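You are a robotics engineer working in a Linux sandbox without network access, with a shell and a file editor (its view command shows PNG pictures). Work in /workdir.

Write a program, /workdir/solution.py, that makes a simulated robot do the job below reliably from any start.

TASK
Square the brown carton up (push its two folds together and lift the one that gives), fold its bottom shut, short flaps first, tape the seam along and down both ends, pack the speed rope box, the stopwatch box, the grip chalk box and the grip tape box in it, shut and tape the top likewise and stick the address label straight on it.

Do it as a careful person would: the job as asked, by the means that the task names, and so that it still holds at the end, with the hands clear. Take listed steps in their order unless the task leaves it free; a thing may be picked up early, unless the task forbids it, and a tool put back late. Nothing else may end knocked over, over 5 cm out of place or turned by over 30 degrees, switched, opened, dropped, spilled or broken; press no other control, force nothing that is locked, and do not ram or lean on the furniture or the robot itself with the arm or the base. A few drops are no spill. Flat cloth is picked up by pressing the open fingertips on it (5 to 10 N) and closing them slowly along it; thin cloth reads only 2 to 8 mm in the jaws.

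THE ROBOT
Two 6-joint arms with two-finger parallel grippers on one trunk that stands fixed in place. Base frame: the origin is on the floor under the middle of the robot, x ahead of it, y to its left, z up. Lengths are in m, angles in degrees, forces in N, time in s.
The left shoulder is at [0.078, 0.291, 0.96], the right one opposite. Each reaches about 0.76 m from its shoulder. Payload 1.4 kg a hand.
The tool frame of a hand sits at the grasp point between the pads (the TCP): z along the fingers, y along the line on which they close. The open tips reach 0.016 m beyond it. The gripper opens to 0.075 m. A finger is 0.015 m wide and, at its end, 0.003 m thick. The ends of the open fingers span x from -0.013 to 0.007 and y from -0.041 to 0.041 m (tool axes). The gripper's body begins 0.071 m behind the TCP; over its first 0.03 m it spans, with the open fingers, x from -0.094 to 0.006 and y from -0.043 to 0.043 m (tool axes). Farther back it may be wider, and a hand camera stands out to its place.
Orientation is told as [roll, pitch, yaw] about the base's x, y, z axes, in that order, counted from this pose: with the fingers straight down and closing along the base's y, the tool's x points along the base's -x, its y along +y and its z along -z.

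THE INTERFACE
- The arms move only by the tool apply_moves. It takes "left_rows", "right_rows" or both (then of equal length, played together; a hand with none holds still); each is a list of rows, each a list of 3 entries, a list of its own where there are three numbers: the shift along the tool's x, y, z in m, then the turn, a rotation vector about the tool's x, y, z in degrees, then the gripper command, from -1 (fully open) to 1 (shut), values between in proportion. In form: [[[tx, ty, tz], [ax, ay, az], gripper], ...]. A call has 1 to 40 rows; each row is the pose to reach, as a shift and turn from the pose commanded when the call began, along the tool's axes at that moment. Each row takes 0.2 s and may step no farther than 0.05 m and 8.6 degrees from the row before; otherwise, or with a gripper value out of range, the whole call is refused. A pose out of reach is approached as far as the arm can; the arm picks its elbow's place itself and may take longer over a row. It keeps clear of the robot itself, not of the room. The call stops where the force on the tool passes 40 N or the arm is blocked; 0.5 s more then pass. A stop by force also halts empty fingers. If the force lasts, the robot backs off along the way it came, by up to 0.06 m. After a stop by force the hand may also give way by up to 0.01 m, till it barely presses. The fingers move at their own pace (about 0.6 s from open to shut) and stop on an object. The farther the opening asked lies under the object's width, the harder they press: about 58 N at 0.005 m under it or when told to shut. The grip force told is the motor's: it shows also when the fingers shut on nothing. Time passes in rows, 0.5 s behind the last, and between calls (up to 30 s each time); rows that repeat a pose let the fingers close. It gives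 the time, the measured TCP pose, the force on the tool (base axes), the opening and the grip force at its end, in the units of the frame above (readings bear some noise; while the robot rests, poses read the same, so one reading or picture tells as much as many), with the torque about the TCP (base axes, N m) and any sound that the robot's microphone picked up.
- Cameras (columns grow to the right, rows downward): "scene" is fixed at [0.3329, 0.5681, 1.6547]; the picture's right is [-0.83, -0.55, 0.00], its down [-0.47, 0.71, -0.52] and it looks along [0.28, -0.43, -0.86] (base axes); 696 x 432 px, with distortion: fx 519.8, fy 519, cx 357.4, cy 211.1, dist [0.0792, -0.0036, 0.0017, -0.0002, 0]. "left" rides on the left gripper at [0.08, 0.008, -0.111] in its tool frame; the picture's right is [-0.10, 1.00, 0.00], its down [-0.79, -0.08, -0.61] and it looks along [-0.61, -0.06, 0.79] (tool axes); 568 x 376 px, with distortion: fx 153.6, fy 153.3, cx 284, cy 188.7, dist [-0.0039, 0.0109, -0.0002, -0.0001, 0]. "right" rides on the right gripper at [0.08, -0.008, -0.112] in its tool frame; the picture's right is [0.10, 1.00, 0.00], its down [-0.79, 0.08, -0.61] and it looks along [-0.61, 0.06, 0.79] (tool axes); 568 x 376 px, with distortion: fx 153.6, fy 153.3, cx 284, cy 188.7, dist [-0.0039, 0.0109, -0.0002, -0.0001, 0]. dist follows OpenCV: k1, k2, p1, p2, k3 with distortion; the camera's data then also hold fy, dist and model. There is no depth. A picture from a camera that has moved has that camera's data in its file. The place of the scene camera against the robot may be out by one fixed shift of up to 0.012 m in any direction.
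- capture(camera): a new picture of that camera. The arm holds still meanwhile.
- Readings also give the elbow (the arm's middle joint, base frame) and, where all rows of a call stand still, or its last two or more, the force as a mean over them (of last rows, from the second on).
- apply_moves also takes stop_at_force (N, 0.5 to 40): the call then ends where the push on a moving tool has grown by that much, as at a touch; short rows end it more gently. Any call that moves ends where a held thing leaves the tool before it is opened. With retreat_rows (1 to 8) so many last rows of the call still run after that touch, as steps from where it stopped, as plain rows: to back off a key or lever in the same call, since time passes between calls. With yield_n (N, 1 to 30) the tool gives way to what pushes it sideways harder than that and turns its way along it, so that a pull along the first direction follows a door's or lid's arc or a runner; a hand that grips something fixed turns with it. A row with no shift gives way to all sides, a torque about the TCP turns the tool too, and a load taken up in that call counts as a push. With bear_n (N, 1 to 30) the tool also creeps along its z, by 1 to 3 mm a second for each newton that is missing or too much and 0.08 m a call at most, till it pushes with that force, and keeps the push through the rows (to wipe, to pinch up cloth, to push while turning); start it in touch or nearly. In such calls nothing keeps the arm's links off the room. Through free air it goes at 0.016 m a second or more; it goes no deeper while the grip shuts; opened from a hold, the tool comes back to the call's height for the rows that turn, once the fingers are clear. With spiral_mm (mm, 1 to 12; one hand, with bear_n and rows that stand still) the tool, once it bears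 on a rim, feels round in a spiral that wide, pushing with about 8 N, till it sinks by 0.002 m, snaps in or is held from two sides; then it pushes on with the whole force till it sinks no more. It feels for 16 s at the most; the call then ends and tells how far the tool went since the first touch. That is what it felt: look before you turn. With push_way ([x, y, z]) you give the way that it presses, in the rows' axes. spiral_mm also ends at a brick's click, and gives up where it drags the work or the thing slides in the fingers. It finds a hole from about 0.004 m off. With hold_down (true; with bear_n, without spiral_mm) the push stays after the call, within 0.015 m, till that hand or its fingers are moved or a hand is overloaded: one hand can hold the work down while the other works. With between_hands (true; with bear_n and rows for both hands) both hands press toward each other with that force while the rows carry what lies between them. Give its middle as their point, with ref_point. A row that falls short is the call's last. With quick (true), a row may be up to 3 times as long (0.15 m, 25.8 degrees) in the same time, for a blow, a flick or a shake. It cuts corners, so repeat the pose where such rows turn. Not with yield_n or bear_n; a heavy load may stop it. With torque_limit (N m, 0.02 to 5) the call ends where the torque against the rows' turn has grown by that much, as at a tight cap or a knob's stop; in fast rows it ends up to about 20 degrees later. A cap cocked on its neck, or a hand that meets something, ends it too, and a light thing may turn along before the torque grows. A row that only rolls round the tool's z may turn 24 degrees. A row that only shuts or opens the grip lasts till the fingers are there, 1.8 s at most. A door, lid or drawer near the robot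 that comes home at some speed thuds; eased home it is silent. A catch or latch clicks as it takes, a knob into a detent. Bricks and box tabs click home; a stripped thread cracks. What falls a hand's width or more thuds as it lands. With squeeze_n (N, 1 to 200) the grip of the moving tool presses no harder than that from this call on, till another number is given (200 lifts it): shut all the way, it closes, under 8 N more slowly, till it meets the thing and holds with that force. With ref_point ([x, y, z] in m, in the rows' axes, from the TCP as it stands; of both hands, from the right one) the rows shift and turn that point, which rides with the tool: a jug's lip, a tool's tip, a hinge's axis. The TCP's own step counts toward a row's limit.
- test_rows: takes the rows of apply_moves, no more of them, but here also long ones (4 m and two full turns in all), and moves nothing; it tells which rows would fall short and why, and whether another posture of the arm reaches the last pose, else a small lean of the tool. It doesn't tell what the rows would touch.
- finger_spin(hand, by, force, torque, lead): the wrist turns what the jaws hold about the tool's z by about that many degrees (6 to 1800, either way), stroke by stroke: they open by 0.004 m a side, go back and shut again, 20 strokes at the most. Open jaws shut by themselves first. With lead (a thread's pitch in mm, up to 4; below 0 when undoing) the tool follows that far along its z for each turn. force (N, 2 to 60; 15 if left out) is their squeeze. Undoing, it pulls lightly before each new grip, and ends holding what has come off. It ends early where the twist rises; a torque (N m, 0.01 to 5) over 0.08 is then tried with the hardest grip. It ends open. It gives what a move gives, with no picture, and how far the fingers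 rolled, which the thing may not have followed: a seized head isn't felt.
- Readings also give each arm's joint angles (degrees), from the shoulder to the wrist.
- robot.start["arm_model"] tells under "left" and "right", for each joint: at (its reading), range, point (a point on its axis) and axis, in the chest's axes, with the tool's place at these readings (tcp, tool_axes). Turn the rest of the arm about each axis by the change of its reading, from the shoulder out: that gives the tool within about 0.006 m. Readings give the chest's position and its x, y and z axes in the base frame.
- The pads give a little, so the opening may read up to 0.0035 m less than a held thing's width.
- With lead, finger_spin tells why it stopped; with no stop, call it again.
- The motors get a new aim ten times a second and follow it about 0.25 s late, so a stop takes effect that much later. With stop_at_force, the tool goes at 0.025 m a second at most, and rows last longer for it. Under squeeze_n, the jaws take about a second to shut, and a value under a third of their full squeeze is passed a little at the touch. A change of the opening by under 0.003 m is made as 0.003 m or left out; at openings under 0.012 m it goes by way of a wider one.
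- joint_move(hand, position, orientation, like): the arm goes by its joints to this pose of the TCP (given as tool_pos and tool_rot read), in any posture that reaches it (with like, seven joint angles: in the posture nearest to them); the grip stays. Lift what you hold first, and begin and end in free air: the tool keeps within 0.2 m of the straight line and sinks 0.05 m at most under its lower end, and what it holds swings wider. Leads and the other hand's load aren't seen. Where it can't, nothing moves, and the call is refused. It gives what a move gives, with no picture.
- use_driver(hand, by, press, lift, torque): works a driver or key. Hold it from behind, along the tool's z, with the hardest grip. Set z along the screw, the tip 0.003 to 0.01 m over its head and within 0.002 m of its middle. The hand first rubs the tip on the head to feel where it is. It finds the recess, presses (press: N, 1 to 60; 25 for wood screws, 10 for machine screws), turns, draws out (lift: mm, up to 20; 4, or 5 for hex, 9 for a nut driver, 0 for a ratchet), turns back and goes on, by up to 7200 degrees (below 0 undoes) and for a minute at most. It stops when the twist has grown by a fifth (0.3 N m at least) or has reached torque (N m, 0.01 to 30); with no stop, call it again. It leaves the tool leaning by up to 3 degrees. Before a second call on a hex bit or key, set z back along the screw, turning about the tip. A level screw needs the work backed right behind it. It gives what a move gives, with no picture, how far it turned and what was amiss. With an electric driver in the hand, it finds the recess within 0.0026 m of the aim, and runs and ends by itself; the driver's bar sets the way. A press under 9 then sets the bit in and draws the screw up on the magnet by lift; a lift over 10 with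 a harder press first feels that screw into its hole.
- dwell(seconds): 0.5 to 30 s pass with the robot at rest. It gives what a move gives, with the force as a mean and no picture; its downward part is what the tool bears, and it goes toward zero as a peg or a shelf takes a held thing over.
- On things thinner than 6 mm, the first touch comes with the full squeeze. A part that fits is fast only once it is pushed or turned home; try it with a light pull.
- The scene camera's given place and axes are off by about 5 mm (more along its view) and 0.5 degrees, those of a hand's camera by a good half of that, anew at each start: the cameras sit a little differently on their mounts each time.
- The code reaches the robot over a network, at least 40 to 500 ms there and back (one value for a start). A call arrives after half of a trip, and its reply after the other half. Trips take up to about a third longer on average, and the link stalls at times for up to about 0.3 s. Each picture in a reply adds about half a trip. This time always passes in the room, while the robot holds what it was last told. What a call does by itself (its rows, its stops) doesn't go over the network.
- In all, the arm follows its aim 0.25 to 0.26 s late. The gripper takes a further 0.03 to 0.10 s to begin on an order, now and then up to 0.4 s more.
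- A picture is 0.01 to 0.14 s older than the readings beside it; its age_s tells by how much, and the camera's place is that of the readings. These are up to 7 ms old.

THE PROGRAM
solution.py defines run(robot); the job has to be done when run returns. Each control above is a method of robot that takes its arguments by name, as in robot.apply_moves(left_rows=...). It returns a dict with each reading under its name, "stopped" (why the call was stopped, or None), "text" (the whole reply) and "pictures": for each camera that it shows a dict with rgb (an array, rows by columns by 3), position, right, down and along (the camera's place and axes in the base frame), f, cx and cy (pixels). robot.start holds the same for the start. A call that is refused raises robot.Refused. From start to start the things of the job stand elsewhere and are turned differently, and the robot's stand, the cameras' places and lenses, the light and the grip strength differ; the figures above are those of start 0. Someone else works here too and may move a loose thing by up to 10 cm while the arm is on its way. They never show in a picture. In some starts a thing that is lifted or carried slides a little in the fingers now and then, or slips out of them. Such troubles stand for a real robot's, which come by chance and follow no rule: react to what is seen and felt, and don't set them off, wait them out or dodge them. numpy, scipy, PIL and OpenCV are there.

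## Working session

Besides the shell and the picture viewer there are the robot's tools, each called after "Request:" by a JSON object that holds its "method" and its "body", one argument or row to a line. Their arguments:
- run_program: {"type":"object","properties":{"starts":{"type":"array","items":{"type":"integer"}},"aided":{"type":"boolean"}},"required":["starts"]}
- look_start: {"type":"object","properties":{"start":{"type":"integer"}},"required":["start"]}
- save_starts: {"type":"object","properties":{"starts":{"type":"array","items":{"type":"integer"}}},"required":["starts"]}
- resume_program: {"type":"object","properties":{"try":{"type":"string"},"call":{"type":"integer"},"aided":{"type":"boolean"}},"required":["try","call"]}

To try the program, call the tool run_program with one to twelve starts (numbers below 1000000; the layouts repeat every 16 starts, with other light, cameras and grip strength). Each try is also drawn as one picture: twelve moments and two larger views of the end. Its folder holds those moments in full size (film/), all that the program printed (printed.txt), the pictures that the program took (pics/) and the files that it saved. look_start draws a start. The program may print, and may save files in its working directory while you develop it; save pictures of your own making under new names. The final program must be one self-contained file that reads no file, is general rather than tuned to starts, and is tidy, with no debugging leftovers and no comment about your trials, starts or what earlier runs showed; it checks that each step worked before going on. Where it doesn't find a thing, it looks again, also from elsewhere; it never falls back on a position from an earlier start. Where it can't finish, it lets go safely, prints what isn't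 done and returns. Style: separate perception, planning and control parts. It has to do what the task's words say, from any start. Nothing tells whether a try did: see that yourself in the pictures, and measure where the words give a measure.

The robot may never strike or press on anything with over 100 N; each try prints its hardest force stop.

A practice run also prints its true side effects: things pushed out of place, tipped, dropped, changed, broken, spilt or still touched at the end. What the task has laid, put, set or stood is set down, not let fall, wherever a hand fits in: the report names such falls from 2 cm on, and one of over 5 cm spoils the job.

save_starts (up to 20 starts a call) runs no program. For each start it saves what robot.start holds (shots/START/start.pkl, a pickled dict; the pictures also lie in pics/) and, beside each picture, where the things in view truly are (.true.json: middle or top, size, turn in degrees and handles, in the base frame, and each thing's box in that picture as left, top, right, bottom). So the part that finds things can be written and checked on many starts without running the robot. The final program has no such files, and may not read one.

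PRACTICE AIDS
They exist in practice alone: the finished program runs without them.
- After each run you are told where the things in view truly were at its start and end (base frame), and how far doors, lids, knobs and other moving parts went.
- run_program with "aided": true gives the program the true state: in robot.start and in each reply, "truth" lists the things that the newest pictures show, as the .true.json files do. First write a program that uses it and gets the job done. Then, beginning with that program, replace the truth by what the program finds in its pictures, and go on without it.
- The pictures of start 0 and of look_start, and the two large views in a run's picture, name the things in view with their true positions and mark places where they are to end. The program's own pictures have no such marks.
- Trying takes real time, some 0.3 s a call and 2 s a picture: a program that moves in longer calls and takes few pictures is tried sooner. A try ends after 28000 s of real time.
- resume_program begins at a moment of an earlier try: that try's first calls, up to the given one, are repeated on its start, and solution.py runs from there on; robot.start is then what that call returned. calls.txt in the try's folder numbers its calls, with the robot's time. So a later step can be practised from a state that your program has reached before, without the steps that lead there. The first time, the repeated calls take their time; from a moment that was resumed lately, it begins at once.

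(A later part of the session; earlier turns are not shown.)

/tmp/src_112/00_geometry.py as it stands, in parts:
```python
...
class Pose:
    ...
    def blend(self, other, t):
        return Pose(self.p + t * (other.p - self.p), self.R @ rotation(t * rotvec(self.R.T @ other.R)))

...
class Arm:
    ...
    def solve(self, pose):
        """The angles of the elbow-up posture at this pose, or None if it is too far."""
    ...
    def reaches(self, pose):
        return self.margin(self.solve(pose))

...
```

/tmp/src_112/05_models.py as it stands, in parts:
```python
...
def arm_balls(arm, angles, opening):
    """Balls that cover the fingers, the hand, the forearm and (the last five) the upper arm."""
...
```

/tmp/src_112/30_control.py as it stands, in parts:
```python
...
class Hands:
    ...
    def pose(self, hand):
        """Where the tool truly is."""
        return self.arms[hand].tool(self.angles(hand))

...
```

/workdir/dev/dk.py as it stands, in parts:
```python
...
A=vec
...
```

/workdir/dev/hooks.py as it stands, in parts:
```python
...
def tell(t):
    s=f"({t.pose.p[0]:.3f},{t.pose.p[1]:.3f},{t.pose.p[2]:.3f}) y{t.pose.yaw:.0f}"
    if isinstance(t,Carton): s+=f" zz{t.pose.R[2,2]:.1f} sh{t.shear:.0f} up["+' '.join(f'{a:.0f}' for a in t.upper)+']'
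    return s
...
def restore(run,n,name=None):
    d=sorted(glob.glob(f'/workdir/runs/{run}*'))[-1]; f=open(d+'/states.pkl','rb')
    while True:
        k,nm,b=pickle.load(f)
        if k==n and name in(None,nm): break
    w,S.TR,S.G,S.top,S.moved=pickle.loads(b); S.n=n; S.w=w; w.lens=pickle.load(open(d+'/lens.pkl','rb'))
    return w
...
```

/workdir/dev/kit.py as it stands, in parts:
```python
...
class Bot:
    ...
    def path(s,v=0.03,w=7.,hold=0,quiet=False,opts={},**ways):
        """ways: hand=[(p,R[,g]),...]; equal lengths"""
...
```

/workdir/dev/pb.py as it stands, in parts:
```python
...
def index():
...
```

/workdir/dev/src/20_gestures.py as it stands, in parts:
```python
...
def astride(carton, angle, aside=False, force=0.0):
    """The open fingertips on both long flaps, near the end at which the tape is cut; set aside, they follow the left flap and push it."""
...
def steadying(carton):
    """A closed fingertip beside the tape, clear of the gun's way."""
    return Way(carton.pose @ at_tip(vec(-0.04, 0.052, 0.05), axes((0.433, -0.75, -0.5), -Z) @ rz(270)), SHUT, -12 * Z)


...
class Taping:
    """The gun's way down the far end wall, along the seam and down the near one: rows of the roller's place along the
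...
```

```bash
cd /workdir; cat dev/src/12_tracking.py; tail -5 runs/112_start48/trace.txt; ls runs/112_start48 runs/112_start48/film
```

```text
# =====================================================================================
# Perception: following the things through the job
# =====================================================================================


def with_colours(thing, views, others):
    """The thing with its score taken against chance and raised by how well its colours fill it (`filled`)."""
    area, filled = colour_fill(thing.blocks(), views, others)
    bonus = (filled - 0.45 * area) / (0.012 if isinstance(thing, Carton) else 0.0048)
    return thing.but(score=thing.score - thing.chance + bonus, filled=filled / (area + 0.002))


def as_it_stands(thing, views, others):
    """The thing with a score for how well the views bear it out, just where it is."""
    edges = [Edges(view, thing.blocks(), others, 0.004) for view in views]
    offsets, weights = np.vstack([e.offsets for e in edges]), np.vstack([e.weights for e in edges])
    matched = match_edges(np.zeros(len(offsets)), offsets, weights, np.hypot(1.5, 2 * roughness(edges)))[0]
    return with_colours(thing.but(score=edge_score(matched), chance=chance_score(edges)), views, others)


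def refit(thing, views, others, rounds=2):
    """The thing where the views show it, close to where it is taken to be."""
    return with_colours(fit(thing.varied, thing.freedoms(), views, others, 0.016, rounds), views, others)


def doubted(thing, doubt):
    return thing.but(score=thing.score - doubt)


def seek_flaps(carton, views, others, flaps):
    """The carton with these upper flaps, each within its range, at the angles that suit the views best."""
    before = carton.upper
    for _ in range(2):
        for wall, (low, high) in flaps.items():
            angles = [before[wall], *np.linspace(low, high, 2 + int((high - low) / 8))]
            carton = max((doubted(as_it_stands(carton.folded({wall: angle}), views, others), min(abs(angle - before[wall]) / 8, 6))
                          for angle in angles), key=by_score)
        if abs(np.subtract(carton.upper, before)).max() < 20:
            break
    return carton


def recognise(guesses, views, known, extent, turns, flaps):
    """The best fit at one of the guesses or within an extent about the first; None if the views do not bear it out."""
    first, others = guesses[0], hulls(known)
    masked = [view.behind(others) for view in views]

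    def tried(things, doubt):
        return [doubted(refit(thing, views, others, 1), doubt) for thing in things]

    fits = tried(guesses, 0) + tried(first.other_shapes(), 1)
    for k, form in enumerate([first] + first.other_forms()):
        for place in search(form, masked, (extent, extent), np.arange(-turns, turns + 1, 6), places=2, each=2):
            fits += tried(place, 1 + 2 * k)
    fits += tried(max(fits, key=by_score).other_shapes(), 1)
    finalists = sorted(fits, key=by_score)[-3:]
    best = max((doubted(refit(found, views, others), 4 * (found.tipped != first.tipped)) for found in finalists), key=by_score)
    if flaps:
        best = refit(seek_flaps(best, views, others, flaps), views, others)
    return best if best.support > best.SUPPORT * (1.4 if len(views) == 1 else 0.9) and best.filled > 0.3 else None


def fit_in_hand(thing, tool, views, others):
    """A thing, given in the tool's frame, where it has slid to between the jaws; None if the views do not show it."""
    def slid(x, y, z, *turn):
        return Pose((x, y, z), rotation(turn)) @ thing.pose

    found = fit(lambda *x: thing.but(pose=tool @ slid(*x), sliding=x), thing.PLAY, views, others, 0.016)
    return found.but(pose=slid(*np.multiply(found.sliding, (1, 0, 1, 0, 1, 0)))) if found.support > 0.2 else None


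def lies_there(thing, views, others):
    """Whether the views plainly show the thing where it is taken to be."""
    found = refit(thing, views, others)
    return found.support > 0.4 and found.filled > 0.5


def tape_track(carton, stretch):
    """Points across the tape's way (rows), from the near end wall (below -0.103) over the top to the far one, and their normals."""
    along, across = np.meshgrid(np.arange(*stretch, 0.005), (-0.058, -0.045, -0.008, 0.008, 0.045, 0.058), indexing="ij")
    down = np.maximum(0, abs(along) - 0.103)
    points = np.stack([np.clip(along, -0.103, 0.103), across, 0.05 - down], -1)
    return carton.pose.at(points), np.where(down[:, :1] > 0, np.sign(along[:, :1]) * X, Z) @ carton.pose.R.T


def bare_length(carton, views, hiding):
    """Over what length of its way, from 3 cm down one end wall to 3 cm down the other, the tape is plainly missing."""
    points, normals = tape_track(carton, (-0.135, 0.136))
    contrast, clear_of_corners = np.full(len(points), np.nan), abs(abs(np.arange(-0.135, 0.136, 0.005)) - 0.103) > 0.007
    for view in views:
        pixels, sight = view.project(points), view.pose.p - points[:, 2]
        faced = (sight * normals).sum(1) > 0.25 * np.linalg.norm(sight, axis=1)
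        seen = view.behind(hiding).shows(points).all(1) & faced & (sample(view.rgb, pixels).min(-1).max(1) < 235)
        tint = sample(view.tint(), pixels)
        stands_out = np.linalg.norm(tint[:, 2:4].mean(1) - tint[:, [0, 1, 4, 5]].mean(1), axis=1)
        contrast = np.fmax(contrast, np.where(seen & clear_of_corners, stands_out, np.nan))
    return 0.005 * (contrast < 0.1).sum()


def fit_contents(carton, view, packed):
    """The packed boxes, which are given and returned in the carton's frame, where a view from above shows them."""
    view, boxes = view.looking_in(), {name: box.but(pose=carton.pose @ box.pose) for name, box in packed.items()}
    within_walls, turns = view.behind(carton.blocks()), np.arange(-36, 37, 6)
    for name in [*reversed(packed), *list(packed)[1:]]:
        box, others = boxes[name], hulls([carton] + [box for other, box in boxes.items() if other != name])
        fits = [refit(box, [view], others)]
        for k, form in enumerate([box] + box.other_forms()):
            fits += [doubted(refit(guess, [view], others), 1 + 5 * k) for guess in next(search(form, [within_walls], (0.05, 0.05), turns, each=3))]
        boxes[name] = max(fits, key=by_score)
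    return {name: box.but(pose=carton.pose.inverse() @ box.pose) for name, box in boxes.items()}
    ~1103 carton 2v (0.489,-0.059,0.772) y1 zz1.0 sh90 up[90 90 90 90] sup0.59 ERR 1,4,-0 y0.4 t0 sh-0 up[-0 -0 0 -0] 0.6s 
    ~1103 cargo address label moved [-4.  0.  1.] [ 0. -2.  0.] sup0.51 ERR(tool) [-2. -1. -3.] tilt 56 mine 53
 1115 2780s press_label
    ~1126 address label 2v (0.490,-0.094,0.822) y-1 sup0.70 ERR -1,-1,-0 y-0.2 t0 0.3s 
1126 2816s finish
runs/112_start48:
calls.txt
film
film.png
lens.pkl
looks
moves.txt
pics
printed.txt
solution.py
states.pkl
trace.txt

runs/112_start48/film:
00_0s.png
01_89s.png
02_151s.png
03_255s.png
04_411s.png
05_641s.png
06_1037s.png
07_1283s.png
08_1585s.png
09_1951s.png
10_2405s.png
11_2821s.png
```

```bash
cd /workdir/dev; grep -n -B6 -A8 'out of reach' ../runs/112_start63/trace.txt | cut -c1-260; grep -h 'out of reach' ../runs/1[01]*/trace.txt | cut -c1-250 | head -20
```

```text
189-     ~660 tape gun 1v (0.462,-0.427,0.749) y60 sup0.71 ERR 3,-3,-1 y0.8 t0 TILT 1 0.4s 
190-  667 1826s run_gun_along
191-     ~671 cargo tape gun moved [1. 0. 0.] [ 0. -0.  0.] sup0.42 ERR(tool) [4. 2. 2.] tilt 91 mine 91
192-   !! 673 apply_moves None ['heard: rip']
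193-   !! 674 apply_moves None ['heard: rip']
194-   !! 675 apply_moves None ['heard: rip, rip, rip']
195:   !! 676 apply_moves None ['left hand out of reach, approached as far as the arm can: row 7 (row 7: the arm would meet the other arm; short by 0.007 m and 1.0 degrees)']
196:   678 FAILED in run_gun_along: a pose was out of reach
197:   PRINT While trying to tape the seam: a pose was out of reach
198-  678 1860s recover
199-     ~686 carton 3v (0.493,-0.066,0.772) y-34 zz1.0 sh90 up[90 90 90 91] sup0.67 ERR -2,1,-0 y0.0 t0 sh0 up[-0 0 -0 0] 3.9s 
200-  687 1882s put_gun (0.462,-0.427,0.749) y60
201-   !! 689 apply_moves None ['heard: snap']
202-     ~695 tape gun 1v (0.461,-0.428,0.749) y61 sup0.72 ERR 2,-2,-1 y0.6 t0 TILT 1 0.4s 
203-  695 1903s crease_top_flaps
204-  695 1903s lay_gun_ready
205-  696 1909s hold_flaps_shut
   !! 582 apply_moves None ['left hand out of reach, approached as far as the arm can: row 7 (row 7: the arm would meet the other arm; short by 0.003 m and 1.0 degrees)']
  584 FAILED in run_gun_along: a pose was out of reach
   PRINT While trying to tape the seam: a pose was out of reach
   !! 619 apply_moves None ['left hand out of reach, approached as far as the arm can: row 9 (row 9: the arm would meet the other arm; short by 0.01 m and 0.0 degrees)']
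  621 FAILED in run_gun_along: a pose was out of reach
   PRINT While trying to tape the seam: a pose was out of reach
   !! 656 apply_moves None ['left hand out of reach, approached as far as the arm can: row 9 (row 9: the arm would meet the other arm; short by 0.007 m and 0.0 degrees)']
  658 FAILED in run_gun_along: a pose was out of reach
   PRINT While trying to tape the seam: a pose was out of reach
   !! 607 apply_moves None ['left hand out of reach, approached as far as the arm can: row 9 (row 9: the arm would meet the other arm; short by 0.015 m and 0.0 degrees)', 'heard: rip']
  609 FAILED in run_gun_along: a pose was out of reach
   PRINT While trying to tape the seam: a pose was out of reach
   !! 496 apply_moves None ["right hand out of reach, approached as far as the arm can: row 1 (row 1: the arm can't take that pose from this posture; short by 0.0 m and 4.0 degrees)"]
   498 FAILED in part_boxes: a pose was out of reach
  498 FAILED in put_in: a pose was out of reach
   PRINT While trying to pack the grip tape box: a pose was out of reach
   !! 101 apply_moves None ["right hand out of reach, approached as far as the arm can: row 1 (row 1: the arm can't take that pose from this posture; short by 0.0 m and 4.0 degrees)"]
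   !! 664 apply_moves None ["left hand out of reach, approached as far as the arm can: row 3 (row 3: the arm would meet the robot's body; short by 0.013 m and 0.0 degrees)"]
    666 FAILED in turn_long_flap: a pose was out of reach
   666 FAILED in bring_flaps_together: a pose was out of reach
```

View /workdir/runs/112_start48/film/10_2405s.png

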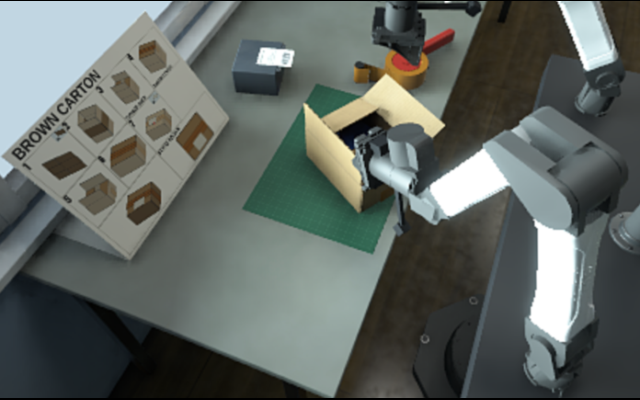

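```bash
cd /workdir; sed -n '/^def take_gun/,/^def turn_over/p' dev/src/40_skills.py; sed -n '/^class Taping/,/^def box_grasp/p' dev/src/20_gestures.py; dev/m.sh 667 678 112_start63 2>/dev/null || (cd dev; ./m.sh 667 678 112_start63)
```

```text
def take_gun(worker, grasp):
    if "right" not in worker.cargo:
        worker.pick("right", "tape gun", Way(grasp, GUN_JAWS), GUN_HANDLE, 200, -(worker.things["tape gun"].pose @ grasp).R[:, 2])


def put_gun(worker, place):
    worker.carry("right", place, GUN_JAWS)
    worker.look("tape gun", hands=["right"], views=[worker.picture("right")])


def shift_gun(worker, place, what):
    def there():
        gun = worker.things["tape gun"]
        return gun is not None and gun.pose.gap(place.pose)[0] < 0.015 and gun.pose.gap(place.pose)[1] < 8

    def act():
        take_gun(worker, GUN_CARRYING_GRASP)
        put_gun(worker, place)

    worker.until(there, act, what, 4)


def gun_needs(gun):
    grasps = (GUN_CARRYING_GRASP, GUN_TAPING_GRASP, GUN_TAPING_GRASP @ Pose(-0.09 * Z))
    return [gun], [{"right": Way(gun.pose @ grasp, GUN_JAWS)} for grasp in grasps]


def lay_gun_ready(worker):
    """Turns the gun on the table, so that the hand can take it the other way round."""
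    gun, planner = worker.things["tape gun"], worker.planner
    if planner.merit("tape gun", gun, gun_needs) < 0.5:
        wish = gun.put(max(min(gun.pose.p[0], 0.46), mat_front(worker) + 0.08), min(gun.pose.p[1], mat_right(worker) - 0.14), 58)
        shift_gun(worker, planner.station("tape gun", wish, gun_needs, (0, -6, 6, -12, 12)), "lay the tape gun ready")


def bring_flaps_together(worker):
    """Flaps that stand too far apart for the left hand's span are brought down one after the other."""
    hands, carton, start = worker.hands, worker.carton, min(worker.carton.upper[1], 70) - 3
    above, *shutting = flap_shutting(carton, "right")
    worker.go(right=above)
    hands.move("right", *shutting, speed=0.04, rest=2)
    if np.linalg.norm(hands.lag("right")) > 0.014:
        raise Failed("the fingertip slipped off the flap")
    worker.things["carton"] = carton.folded({3: 90})
    worker.go(left=astride(carton, start, True) + (0.04 * Z + 0.01 * carton.pose.R[:, 1]))
    hands.move("left", astride(carton, start, True) + 0.008 * carton.pose.R[:, 1], speed=0.05)
    hands.move("left", *[astride(carton, start + share * (90 - start), True, 7 * share) for share in np.linspace(0, 1, 8)], speed=0.04, rest=2)
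    hands.follow(left=[Way(push=holding_down(carton))], right=[Way(push=FREE)], rest=2)
    hands.move("right", long_flap_pushes(carton)["right"].way(90, gap=0.05) + 0.03 * Z, speed=0.08)


def press_flaps_together(worker):
    hands, carton = worker.hands, worker.carton
    start = min(np.mean(carton.upper[1::2]), 80) - 3
    worker.go(left=astride(carton, start) + 0.04 * Z)
    hands.move("left", astride(carton, start) + 0.005 * Z, speed=0.05)
    stages = ((45, 0.15), (55, 0.3), (65, 0.55), (75, 0.75), (85, 0.9), (90, 1))
    hands.move("left", *[astride(carton, max(angle, start)).pushing(share * holding_down(carton)) for angle, share in stages],
               speed=0.04, rest=3)


def hold_flaps_shut(worker):
    (press_flaps_together if min(worker.carton.upper[1::2]) > 40 else bring_flaps_together)(worker)
    held_up = worker.hands.lag("left")[2] < -0.012
    if held_up or min(worker.look("carton", worker.carton.folded(SHUT_FLAPS), flaps={1: (0, 90), 3: (0, 90)}).upper[1::2]) < 78:
        raise Failed("the long flaps did not go down")


def run_gun_along(worker):
    """The tape rips as it unrolls, about once in 27 mm, and snaps when it is cut. Returns whether it was laid in one piece."""
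    hands, carton = worker.hands, worker.carton

    def play(force, *stages):
        for rows in stages:
            hands.together(*taping.moments(rows, Way(push=force)), speed=0.04, rest=2)

    def sounds():
        heard, hands.heard = hands.heard, []
        return [sound for sound in heard if sound in ("rip", "snap")]

    worker.go(right=Taping(carton, worker.cargo["right"].grasp).way(*Taping.APPROACH[0]))
    taping = Taping(carton, worker.check_cargo("right", [worker.picture(hand) for hand in HANDS]))
    sounds()
    play(holding_down(carton), Taping.APPROACH, Taping.FIRST_WALL[:1], Taping.FIRST_WALL[1:])
    if sounds()[-1:] != ["rip"]:
        raise Failed("the tape did not stick")
    play(holding_down(carton), Taping.FIRST_HALF)
    over, beside = hands.target("left"), steadying(carton)
    hands.move("left", Way(push=FREE), over + carton.pose.R @ (-0.015, 0, 0.02), Way(over + carton.pose.R @ (-0.028, 0.05, 0.025), SHUT),
               beside + 0.025 * Z, speed=0.08)
    hands.move("left", beside.pushing(FREE), beside, speed=0.05, rest=2)
    play(beside.push, Taping.SECOND_HALF, Taping.LAST_WALL[:3], Taping.LAST_WALL[3:])
    in_one_piece = sounds()[:7] == ["rip"] * 7
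    for row in Taping.CUT:
        play(beside.push, [row])
        if "snap" in sounds():
            break
    play(beside.push, Taping.leaving(row[2]))
    hands.move("left", Way(push=FREE), beside + 0.06 * Z)
    return in_one_piece


def tape_seam(worker, crease_flaps):
    """The tape counts as laid once it has both sounded and looked right."""
    tries, heard, seen = itertools.count(), False, False

    def lay_tape():
        bring(worker, sealing_place(worker), taping_needs, slide_by_the_sides, SEALING_TURNS, 0.6 if next(tries) else 0)
        crease_flaps(worker)
        lay_gun_ready(worker)
        worker.park("right")
        hold_flaps_shut(worker)
        take_gun(worker, GUN_TAPING_GRASP)
        worker.hands.shift("right", 0.06 * Z, rest=2)
        return run_gun_along(worker)

    def put_gun_down():
        if "right" in worker.cargo:
            worker.park("left")
            put_gun(worker, worker.cargo["right"].origin)

    def act():
        nonlocal heard, seen
        put_gun_down()
        heard = heard or lay_tape()
        put_gun_down()
        heard = seen = heard and worker.sees_tape()

    worker.until(lambda: seen, act, "tape the seam", 5)
    worker.things["carton"] = worker.carton.folded(SHUT_FLAPS).but(taped=True)


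def tape_bottom(worker):
    tape_seam(worker, crease_bottom_flaps)


def tape_top(worker):
    tape_seam(worker, crease_top_flaps)


def return_gun(worker):
    shift_gun(worker, worker.homes["tape gun"], "put the tape gun back")


# =====================================================================================
# The job: turning the carton over and packing it
# =====================================================================================

def turned_over(carton):
    """The carton that rests on its shut end, seen from its other end."""
    return Carton(carton.pose @ Pose(FREE, ry(180)), 180 - carton.shear, lower=(90,) * 4)


def tumbling_needs(carton):
    shapes, moments = [], []
    while carton.pose.R[2, 2] > -0.7:
        tumble = Tumble(carton, carton)
        shapes += [tumble.turned(0), tumble.turned(45)]
        moments += [tumble.hold(angle) for angle in (0, 90)]
        carton = tumble.turned(90)
    upright = turned_over(carton)
    return shapes + [upright.folded({1: -110, 3: -110})], moments + [flaps_pushed(spreading_pushes(upright), angle) for angle in (0, -124)]


def tumbling_place(worker):
    carton = worker.carton
    x, y, _ = vec(max(0.45, mat_front(worker) + 0.075), -0.07, 0) - carton.pose.at(Tumble.CENTRE)
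    return carton.varied(x, y, -carton.heading)


def tumble_once(worker):
    hands, carton = worker.hands, worker.carton
    tumble = Tumble(carton, worker.planner.station("carton", tumbling_place(worker), tumbling_needs))
    take_by_the_sides(worker, functools.partial(tumble.hold, 0, 0))
    hands.load.update(left=(0.45, TIP), right=(0.45, TIP))
    hands.together(*[tumble.hold(angle, 0.012) for angle in (0, 10, 20, 30, 40, 50, 60, 70, 80, 85)], speed=0.06, rest=2)
    worker.things["carton"] = tumble.turned(90)
    leave_the_sides(worker, functools.partial(tumble.hold, 90, 0))
    worker.look("carton", tumble.turned(90), tumble.turned(0), carton)


def spread_long_flaps(worker):
    hands, pushes = worker.hands, spreading_pushes(worker.carton)
    start = max(worker.carton.upper[1::2])
    worker.go(**flaps_pushed(pushes, start, gap=0.002, beyond=0.067))
    hands.together(flaps_pushed(pushes, start, gap=0.009, beyond=0.027), flaps_pushed(pushes, start, gap=0.009), speed=0.05)
    swing(hands, pushes, start, -124)
    hands.together(flaps_pushed(pushes, -100, 0.1), flaps_pushed(pushes, -75), flaps_pushed(pushes, -60),
                   flaps_pushed(pushes, -60, gap=0.03, beyond=0.017), speed=0.05)
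    look_at_flaps(worker, {1: -62, 3: -62})


def turn_over(worker):
class Taping:
    """The gun's way down the far end wall, along the seam and down the near one: rows of the roller's place along the
    seam and above the top, the gun's tilt, and the force along the seam and upward."""

    APPROACH = [(-0.14, 0.03, 70, 0, 0), (-0.135, -0.032, 85, 0, 0)]
    FIRST_WALL = [(-0.115, -0.032, 85, 5, 0), (-0.115, -0.005, 85, 5, 0), (-0.115, 0, 85, 1, 0), (-0.112, 0.024, 82, 0, 0)]
    FIRST_HALF = [(-0.09, 0.022, 80, 0, 0), (-0.09, 0.012, 80, 0, -5), (-0.04, 0.012, 80, 1, -5), (0, 0.012, 80, 1, -5)]
    SECOND_HALF = [(0.05, 0.012, 60, 1, -5), (0.09, 0.012, 45, 1, -5), (0.097, 0.012, 42, 0, -1), (0.125, 0.02, 38, 0, 0)]
    LAST_WALL = [(0.125, -0.008, 36, 0, 0), (0.124, -0.022, 34, 0, 0), (0.115, -0.022, 34, -3.5, 0), (0.115, -0.043, 34, -3.5, 0)]
    CUT = [(0.115, -0.043, 42, -3, 0), (0.115, -0.043, 48, -3, 0), (0.117, -0.043, 55, -3, 0), (0.12, -0.043, 62, -3, 0)]

    def __init__(self, carton, grasp):
        self.top, self.grasp = carton.pose @ Pose(0.05 * Z, rz(180)), grasp

    def way(self, x, z, tilt, along, up):
        R = self.top.R @ np.column_stack([(-cosd(tilt), 0, -sind(tilt)), (-sind(tilt), 0, cosd(tilt)), Y])
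        gun = Pose(self.top.at(x, 0, z) - R @ Gun.ROLLER, R)
        return Way(gun @ self.grasp, SHUT, self.top.R @ vec(along, 0, up), self.grasp.local(Gun.ROLLER))

    @staticmethod
    def leaving(tilt):
        return [(0.14, -0.043, tilt, 0, 0), (0.15, 0.03, 62, 0, 0)]

    def moments(self, rows, holder):
        """The gun's waypoints while the left hand holds the carton down against its pull."""
        return [{"right": self.way(*row), "left": holder.pushing(holder.push - 0.5 * row[3] * self.top.R[:, 0])} for row in rows]


# Where the tool stands in the frame of what it holds.
GUN_CARRYING_GRASP = Pose((-0.058, -0.0177, -0.005), from_rpy(0, -30, 0))
GUN_TAPING_GRASP = Pose((-0.062, -0.0177, -0.005), from_rpy(0, 20, 180))


def box_grasp(box, offset, depth, lean):
667 lay_tap:706 r [0 -1 2] F[0 0 1] w21.8 | gun[3 0 -2] r-1 t1 [.451,-.122,.772] y147 t90 btf=90 ftf=90 ltf=90 rtf=90
668 run_gun:673 r [28 103 -3] F[-4 -2 3] w21.8 | gun[2 0 -1] r0 t83 [.451,-.122,.772] y147 t90 btf=90 ftf=90 ltf=90 rtf=90
669 run_gun:673 r [-2 -3 -2] F[-3 -2 1] w21.8 | gun[-2 0 -2] r-1 t91 [.451,-.122,.772] y147 t90 btf=90 ftf=90 ltf=90 rtf=90
672 play:667 l [8 2 -1] F[4 -2 -18] w47.1 r [3 0 5] F[0 0 1] w21.8 | gun[0 0 -3] r0 t89 [.451,-.122,.772] y147 t90 btf=90 ftf=90 ltf=90 rtf=90
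673 play:667 l [7 2 -2] F[6 -4 -18] w47.1 r [1 -2 -1] F[-10 1 -2] w21.8 | gun[3 0 -1] r-1 t90 [.451,-.122,.772] y147 t90 btf=90 ftf=90 ltf=90 rtf=90
674 play:667 l [8 2 -1] F[4 -2 -18] w47.1 r [-7 -1 -4] F[-2 -1 -1] w21.8 | gun[1 0 -2] r-0 t91 [.451,-.122,.772] y147 t90 btf=90 ftf=90 ltf=90 rtf=90
675 play:667 l [7 3 -2] F[5 -3 -18] w47.3 r [-1 -4 0] F[-3 -2 -4] w21.8 | gun[2 0 -2] r-1 t90 [.451,-.122,.772] y147 t90 btf=90 ftf=90 ltf=90 rtf=90
676 run_gun:681 l [50 32 19] F[11 -46 -68] w47.4 | gun[1 0 -2] r-0 t90 [.451,-.122,.772] y147 t90 btf=90 ftf=90 ltf=90 rtf=90
```

```bash
cd /workdir/dev; export OMP_NUM_THREADS=1 OPENBLAS_NUM_THREADS=1; grep -l 'would meet the other arm' ../runs/1[01]*/trace.txt; sed -n '/^def astride/,/^class Squaring/p' src/20_gestures.py | head -70; sed -n '/^def taping_needs/,/^def [a-z_]*(worker/p' src/40_skills.py; grep -n -A12 '^def sealing_needs\|^def sealing_place' src/40_skills.py; sed -n 674,677p ../runs/112_start63/calls.txt | cut -c1-300
```

```text
../runs/101_start0/trace.txt
../runs/101_start1/trace.txt
../runs/103_start11/trace.txt
../runs/105_start17/trace.txt
../runs/106_start24/trace.txt
../runs/106_start25/trace.txt
../runs/106_start31/trace.txt
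../runs/112_start63/trace.txt
def astride(carton, angle, aside=False, force=0.0):
    """The open fingertips on both long flaps, near the end at which the tape is cut; set aside, they follow the left flap and push it."""
    span = 2 * (0.076 - 0.052 * sind(angle) + 0.002 * cosd(angle))
    point = vec(-0.06, aside * max(0, span - WIDE) / 2, 0.053 + 0.052 * cosd(angle))
    pose = at_tip(point, axes((sind(40), 0, -cosd(40)), -Z))
    return Way(carton.pose @ pose, min(span, WIDE), -force * carton.pose.R @ vec(0, cosd(angle), sind(angle)),
               pose.local(point + aside * min(span, WIDE) / 2 * Y))


def holding_down(carton):
    """The force of the hand astride the seam, a little along its fingers to spare the wrist."""
    return carton.pose.R @ vec(2.7, 0, -16)


def steadying(carton):
    """A closed fingertip beside the tape, clear of the gun's way."""
    return Way(carton.pose @ at_tip(vec(-0.04, 0.052, 0.05), axes((0.433, -0.75, -0.5), -Z) @ rz(270)), SHUT, -12 * Z)


def by_the_sides(carton, point, pitch, roll, force, gap, turn=0):
    """Both closed fingertips on the long walls, on the line across the carton through this point; turned by 90, on the end walls."""
    R, reach = rz(carton.heading + turn), (carton.LENGTH if turn else carton.WIDTH) / 2 + 0.004 + gap
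    return {hand: Way(at_tip(point - s * reach * R[:, 1], R @ from_rpy(roll * s, pitch, 0)), SHUT, s * force * R[:, 1])
            for hand, s in SIDE.items()}


def side_hold(carton, share=0.0, gap=0.015, turn=0, pitch=-45):
    """The hold by which the shut carton is slid, with a share of its force."""
    return by_the_sides(carton, carton.pose.p, pitch, 34, 7.5 * share, gap + 0.002, turn)


SLIDING_HOLDS = [functools.partial(side_hold, turn=turn, pitch=pitch) for pitch in (-45, -57) for turn in (0, 90, -90)]


def fingertip_on(hand, point, push=FREE):
    return Way(at_tip(point, from_rpy(30 * SIDE[hand], -15, 0)), SHUT, push, loose=True)


class Squaring:
def taping_needs(carton):
    taping = Taping(carton, GUN_TAPING_GRASP)
    first, second = [Taping.APPROACH[1], Taping.FIRST_HALF[-1]], [Taping.SECOND_HALF[1], Taping.LAST_WALL[-1], Taping.CUT[-1]]
    guns = [Gun(taping.way(*row).pose @ GUN_TAPING_GRASP.inverse()) for row in Taping.APPROACH + Taping.leaving(62)[:1]]
    return [carton] + guns, taping.moments(second, steadying(carton)) + taping.moments(first, astride(carton, 90))


def sealing_needs(carton, bend):
    shapes, moments = taping_needs(carton)
    moments += [{"left": Way(end_pinch(carton, 1, angle), SHUT), "right": presser(carton)} for angle in (0, bend)]
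    return shapes, moments + [flaps_pushed(long_flap_pushes(carton), angle) for angle in (28, 92)]


def sealing_place(worker):
535:def sealing_needs(carton, bend):
536-    shapes, moments = taping_needs(carton)
537-    moments += [{"left": Way(end_pinch(carton, 1, angle), SHUT), "right": presser(carton)} for angle in (0, bend)]
538-    return shapes, moments + [flaps_pushed(long_flap_pushes(carton), angle) for angle in (28, 92)]
539-
540-
541:def sealing_place(worker):
542-    return worker.carton.put(max(0.487, mat_front(worker) + 0.09), -0.065, -31)
543-
544-
545-def crease_bottom_flaps(worker):
546-    for wall in (1, 3):
547-        worker.until(lambda: worker.carton.upper[wall] > 18, lambda: crease_long_flap(worker, wall), "fold a long flap")
548-
549-
550-def crease_top_flaps(worker):
551-    worker.until(lambda: worker.carton.upper[1] > 18, lambda: crease_spread_flap(worker), "fold a long flap")
552-    worker.until(lambda: worker.carton.upper[3] > 22, lambda: crease_last_flap(worker), "fold the last flap")
553-
674 1850.0 s apply_moves
675 1855.6 s apply_moves
676 1857.8 s apply_moves
677 1858.8 s joint_move
```

```bash
cd /workdir/dev; export OMP_NUM_THREADS=1 OPENBLAS_NUM_THREADS=1; cat > /tmp/meet.py <<'E'
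import sys; sys.path.insert(0,'/workdir/dev')
from hooks import *
import os; os.chdir('/tmp')
def segd(a,b,c,d):
    t=np.linspace(0,1,30)[:,None]; return np.linalg.norm((a+t*(b-a))[:,None]-(c+t*(d-c))[None],axis=-1).min()
for f in sorted(glob.glob('/workdir/runs/1[01]*/trace.txt')):
  run=f.split('/')[-2]
  if int(run[:3])<105: continue
  L=open(f).read().split('\n')
  for i,l in enumerate(L):
    m=re.match(r' *(\d+) \d+s run_gun_along',l)
    if not m: continue
    n=int(m[1]); met=any('meet the other' in x for x in L[i:i+8])
    try: w=restore(run,n,'run_gun_along')
    except Exception as e: continue
    c=w.carton; A=w.hands.arms; T=sol.Taping(c,w.cargo['right'].grasp); qr=A['right'].solve(T.way(*sol.Taping.FIRST_HALF[-1]).pose)
    over,beside=sol.astride(c,90).pose,sol.steadying(c).pose
    P=[over,over+c.pose.R@(-0.015,0,0.02),over+c.pose.R@(-0.028,0.05,0.025),beside+0.025*Z,beside]
    out=[]
    for a,b in zip(P,P[1:]):
        for t in (0.33,0.67,1):
            ql=A['left'].solve(a.blend(b,t)); bl,br=sol.arm_balls(A['left'],ql,0.04),sol.arm_balls(A['right'],qr,0.02)
            D=np.linalg.norm(bl[:,None,:3]-br[None,:,:3],axis=-1)-bl[:,3:]-br[:,3]; k=np.unravel_index(D.argmin(),D.shape)
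            out.append(f'{D.min()*1e3:.0f}({k[0]},{k[1]})' if t==1 else f'{D.min()*1e3:.0f}')
    print(run,n,'MET' if met else '   ',tell(c)[:26],' '.join(out))
E
python /tmp/meet.py | awk 'NR%4==0 || /MET/'
```

```text
105_start17 708     (0.491,-0.067,0.772) y-40  59 61 62(29,25) 66 69 70(14,1) 57 92 126(22,0) 131 137 143(22,0)
105_start19 636     (0.501,-0.092,0.772) y-33  59 61 62(29,25) 66 69 70(14,1) 57 92 126(22,0) 131 137 143(22,0)
105_start23 658     (0.489,-0.079,0.772) y-41  59 61 62(29,25) 66 69 70(14,1) 57 92 126(22,0) 131 137 143(22,0)
106_start24 306     (0.421,-0.064,0.846) y-29  59 61 62(29,25) 66 69 70(14,1) 57 92 126(22,0) 131 137 143(22,0)
106_start24 708 MET (0.524,0.007,0.772) y-35 z 59 61 62(29,25) 66 69 70(14,1) 57 92 126(22,0) 131 137 143(22,0)
106_start24 752 MET (0.523,0.006,0.772) y-34 z 59 61 62(29,25) 66 69 70(14,1) 57 92 126(22,0) 131 137 143(22,0)
106_start24 797 MET (0.524,0.006,0.772) y-35 z 59 61 62(29,25) 66 69 70(14,1) 57 92 126(22,0) 131 137 143(22,0)
106_start25 293     (0.436,-0.070,0.846) y-31  59 61 62(29,25) 66 69 70(14,1) 57 92 126(22,0) 131 137 143(22,0)
106_start28 415     (0.489,-0.110,0.846) y-34  59 61 62(29,25) 66 69 70(14,1) 57 92 126(22,0) 131 137 143(22,0)
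106_start31 272     (0.476,-0.067,0.846) y-31  59 61 62(29,25) 66 69 70(14,1) 57 92 126(22,0) 131 137 143(22,0)
106_start31 719 MET (0.492,-0.067,0.772) y-34  59 61 62(29,25) 66 69 70(14,1) 57 92 126(22,0) 131 137 143(22,0)
111_start35 315     (0.480,-0.071,0.846) y-25  59 61 62(29,25) 66 69 70(14,1) 57 92 126(22,0) 131 137 143(22,0)
111_start37 273     (0.436,-0.065,0.846) y-28  59 61 62(29,25) 66 69 70(14,1) 57 92 126(22,0) 131 137 143(22,0)
111_start40 756     (0.500,-0.014,0.772) y-30  59 61 62(29,25) 66 69 70(14,1) 57 92 126(22,0) 131 137 143(22,0)
111_start44 277     (0.479,-0.101,0.846) y-28  59 61 62(29,25) 66 69 70(14,1) 57 92 126(22,0) 131 137 143(22,0)
111_start45 322     (0.474,-0.068,0.846) y-27  59 61 62(29,25) 66 69 70(14,1) 57 92 126(22,0) 131 137 143(22,0)
111_start46 707     (0.521,-0.036,0.772) y-33  59 61 62(29,25) 66 69 70(14,1) 57 92 126(22,0) 131 137 143(22,0)
112_start50 288     (0.479,-0.071,0.846) y-30  59 61 62(29,25) 66 69 70(14,1) 57 92 126(22,0) 131 137 143(22,0)
112_start53 274     (0.433,-0.069,0.846) y-30  59 61 62(29,25) 66 69 70(14,1) 57 92 126(22,0) 131 137 143(22,0)
112_start58 315     (0.481,-0.067,0.846) y-27  59 61 62(29,25) 66 69 70(14,1) 57 92 126(22,0) 131 137 143(22,0)
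112_start63 271     (0.477,-0.069,0.846) y-28  59 61 62(29,25) 66 69 70(14,1) 57 92 126(22,0) 131 137 143(22,0)
112_start63 667 MET (0.496,-0.069,0.772) y-34  59 61 62(29,25) 66 69 70(14,1) 57 92 126(22,0) 131 137 143(22,0)
```

```bash
cd /workdir/dev; export OMP_NUM_THREADS=1 OPENBLAS_NUM_THREADS=1; python - <<'E'
s=open('/tmp/meet.py').read()
s=s.replace("k=np.unravel_index","D[:-13,:-13]=9; k=np.unravel_index").replace("out.append(f'{D.min()*1e3:.0f}({k[0]},{k[1]})' if t==1 else f'{D.min()*1e3:.0f}')","out.append(f'{D.min()*1e3:.0f}({k[0]-len(bl)},{k[1]-len(bl)})' if len(out)==6 else f'{D.min()*1e3:.0f}')")
s=s.replace("' '.join(out))","' '.join(out), np.round(qr))")
open('/tmp/meet2.py','w').write(s)
E
python /tmp/meet2.py | awk '$3=="MET" || $9<75 || NR%9==0' | cut -c1-170; grep -h -o 'row [0-9]*: the arm would meet the other[^)]*' ../runs/1[01]*/trace.txt; grep -h -B1 'would meet the other' ../runs/10[56]*/trace.txt | cut -c1-100 | head -0
```

```text
105_start21 392     (0.433,-0.065,0.846) y-30  80 80 81 93 101 110 110(-13,-44) 137 170 171 173 175 [ 24.  -5. 106.  13.  59. -22.]
106_start24 708 MET (0.524,0.007,0.772) y-35 z 80 80 81 93 101 110 110(-13,-44) 133 159 160 161 162 [ 29.  20.  95.  -3.  69. -18.]
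106_start24 752 MET (0.523,0.006,0.772) y-34 z 80 80 81 93 101 110 110(-13,-44) 133 159 160 161 162 [ 29.  20.  95.  -3.  68. -18.]
106_start24 797 MET (0.524,0.006,0.772) y-35 z 80 80 81 93 101 110 110(-13,-44) 133 159 160 161 162 [ 29.  20.  95.  -3.  69. -18.]
106_start30 282     (0.477,-0.075,0.846) y-28  80 80 81 93 101 110 110(-13,-44) 137 171 172 174 176 [ 19.   3.  96.  15.  53. -26.]
106_start31 719 MET (0.492,-0.067,0.772) y-34  80 80 81 93 101 110 110(-13,-44) 137 163 164 166 168 [ 21.   7. 110.  -4.  60. -22.]
111_start37 273     (0.436,-0.065,0.846) y-28  80 80 81 93 101 110 110(-13,-44) 137 172 173 175 177 [ 23.  -4. 105.  13.  57. -23.]
111_start44 328     (0.485,-0.101,0.846) y-24  80 80 81 93 101 110 110(-13,-44) 137 177 179 182 185 [ 13.   5.  94.  20.  45. -31.]
112_start48 1030     (0.487,-0.066,0.772) y-32  80 80 81 93 101 110 110(-13,-44) 137 165 166 168 170 [ 21.   6. 111.  -4.  59. -22.]
112_start55 625     (0.479,-0.072,0.772) y-36  80 80 81 93 101 110 110(-13,-44) 136 162 163 165 166 [ 22.   3. 114.  -5.  63. -21.]
112_start63 667 MET (0.496,-0.069,0.772) y-34  80 80 81 93 101 110 110(-13,-44) 137 163 164 166 167 [ 21.   8. 109.  -4.  61. -22.]
row 7: the arm would meet the other arm; short by 0.003 m and 1.0 degrees
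row 9: the arm would meet the other arm; short by 0.01 m and 0.0 degrees
row 9: the arm would meet the other arm; short by 0.007 m and 0.0 degrees
row 9: the arm would meet the other arm; short by 0.015 m and 0.0 degrees
row 2: the arm would meet the other arm; short by 0.006 m and 0.0 degrees
row 3: the arm would meet the other arm; short by 0.013 m and 0.0 degrees
row 6: the arm would meet the other arm; short by 0.017 m and 0.0 degrees
row 1: the arm would meet the other arm; short by 0.005 m and 0.0 degrees
row 1: the arm would meet the other arm; short by 0.005 m and 2.0 degrees
row 6: the arm would meet the other arm; short by 0.006 m and 0.0 degrees
row 11: the arm would meet the other arm; short by 0.033 m and 1.0 degrees
row 34: the arm would meet the other arm; short by 0.004 m and 0.0 degrees
row 34: the arm would meet the other arm; short by 0.004 m and 0.0 degrees
row 33: the arm would meet the other arm; short by 0.009 m and 1.0 degrees
row 1: the arm would meet the other arm; short by 0.034 m and 2.0 degrees
row 7: the arm would meet the other arm; short by 0.009 m and 1.0 degrees
row 7: the arm would meet the other arm; short by 0.007 m and 1.0 degrees
```

```bash
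cd /workdir/dev; export OMP_NUM_THREADS=1 OPENBLAS_NUM_THREADS=1; python - <<'E'
s=open('/tmp/meet.py').read()
a=s.index("    P=[over"); 
s=s[:a]+'''    out=[]
    for P in ([over,over+c.pose.R@(-0.015,0,0.02),over+c.pose.R@(-0.028,0.05,0.025),beside+0.025*Z,beside],[over,over+c.pose.R@(-0.02,0,0.004),over+c.pose.R@(-0.035,0.01,0.018),over+c.pose.R@(-0.035,0.055,0.025),beside+0.025*Z,beside]):
        out.append(min(A['left'].reaches(a.blend(b,t)) for a,b in zip(P,P[1:]) for t in (0.33,0.67,1)))
    print(run,n,'MET' if met else '   ',tell(c)[:26],np.round(out,1))
'''
open('/tmp/meet3.py','w').write(s)
E
python /tmp/meet3.py | sort -t'[' -k2 -n | head -12
```

```text
105_start23 658     (0.489,-0.079,0.772) y-41  [4.8 4.8]
106_start27 678     (0.489,-0.077,0.772) y-41  [5.7 5.7]
112_start53 684     (0.479,-0.075,0.772) y-42  [5.7 5.7]
106_start24 797 MET (0.524,0.006,0.772) y-35 z [5.9 5.9]
106_start24 708 MET (0.524,0.007,0.772) y-35 z [6.5 6.5]
105_start17 708     (0.491,-0.067,0.772) y-40  [6.8 6.8]
106_start24 752 MET (0.523,0.006,0.772) y-34 z [6.9 6.9]
111_start38 616     (0.478,-0.102,0.772) y-41  [7.2 7.2]
105_start16 679     (0.492,-0.077,0.772) y-39  [7.6 7.6]
112_start50 673     (0.474,-0.096,0.772) y-42  [7.9 7.9]
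106_start20 651     (0.508,-0.068,0.772) y-36  [8.2 8.2]
105_start21 772     (0.475,-0.060,0.772) y-41  [8.7 8.7]
```

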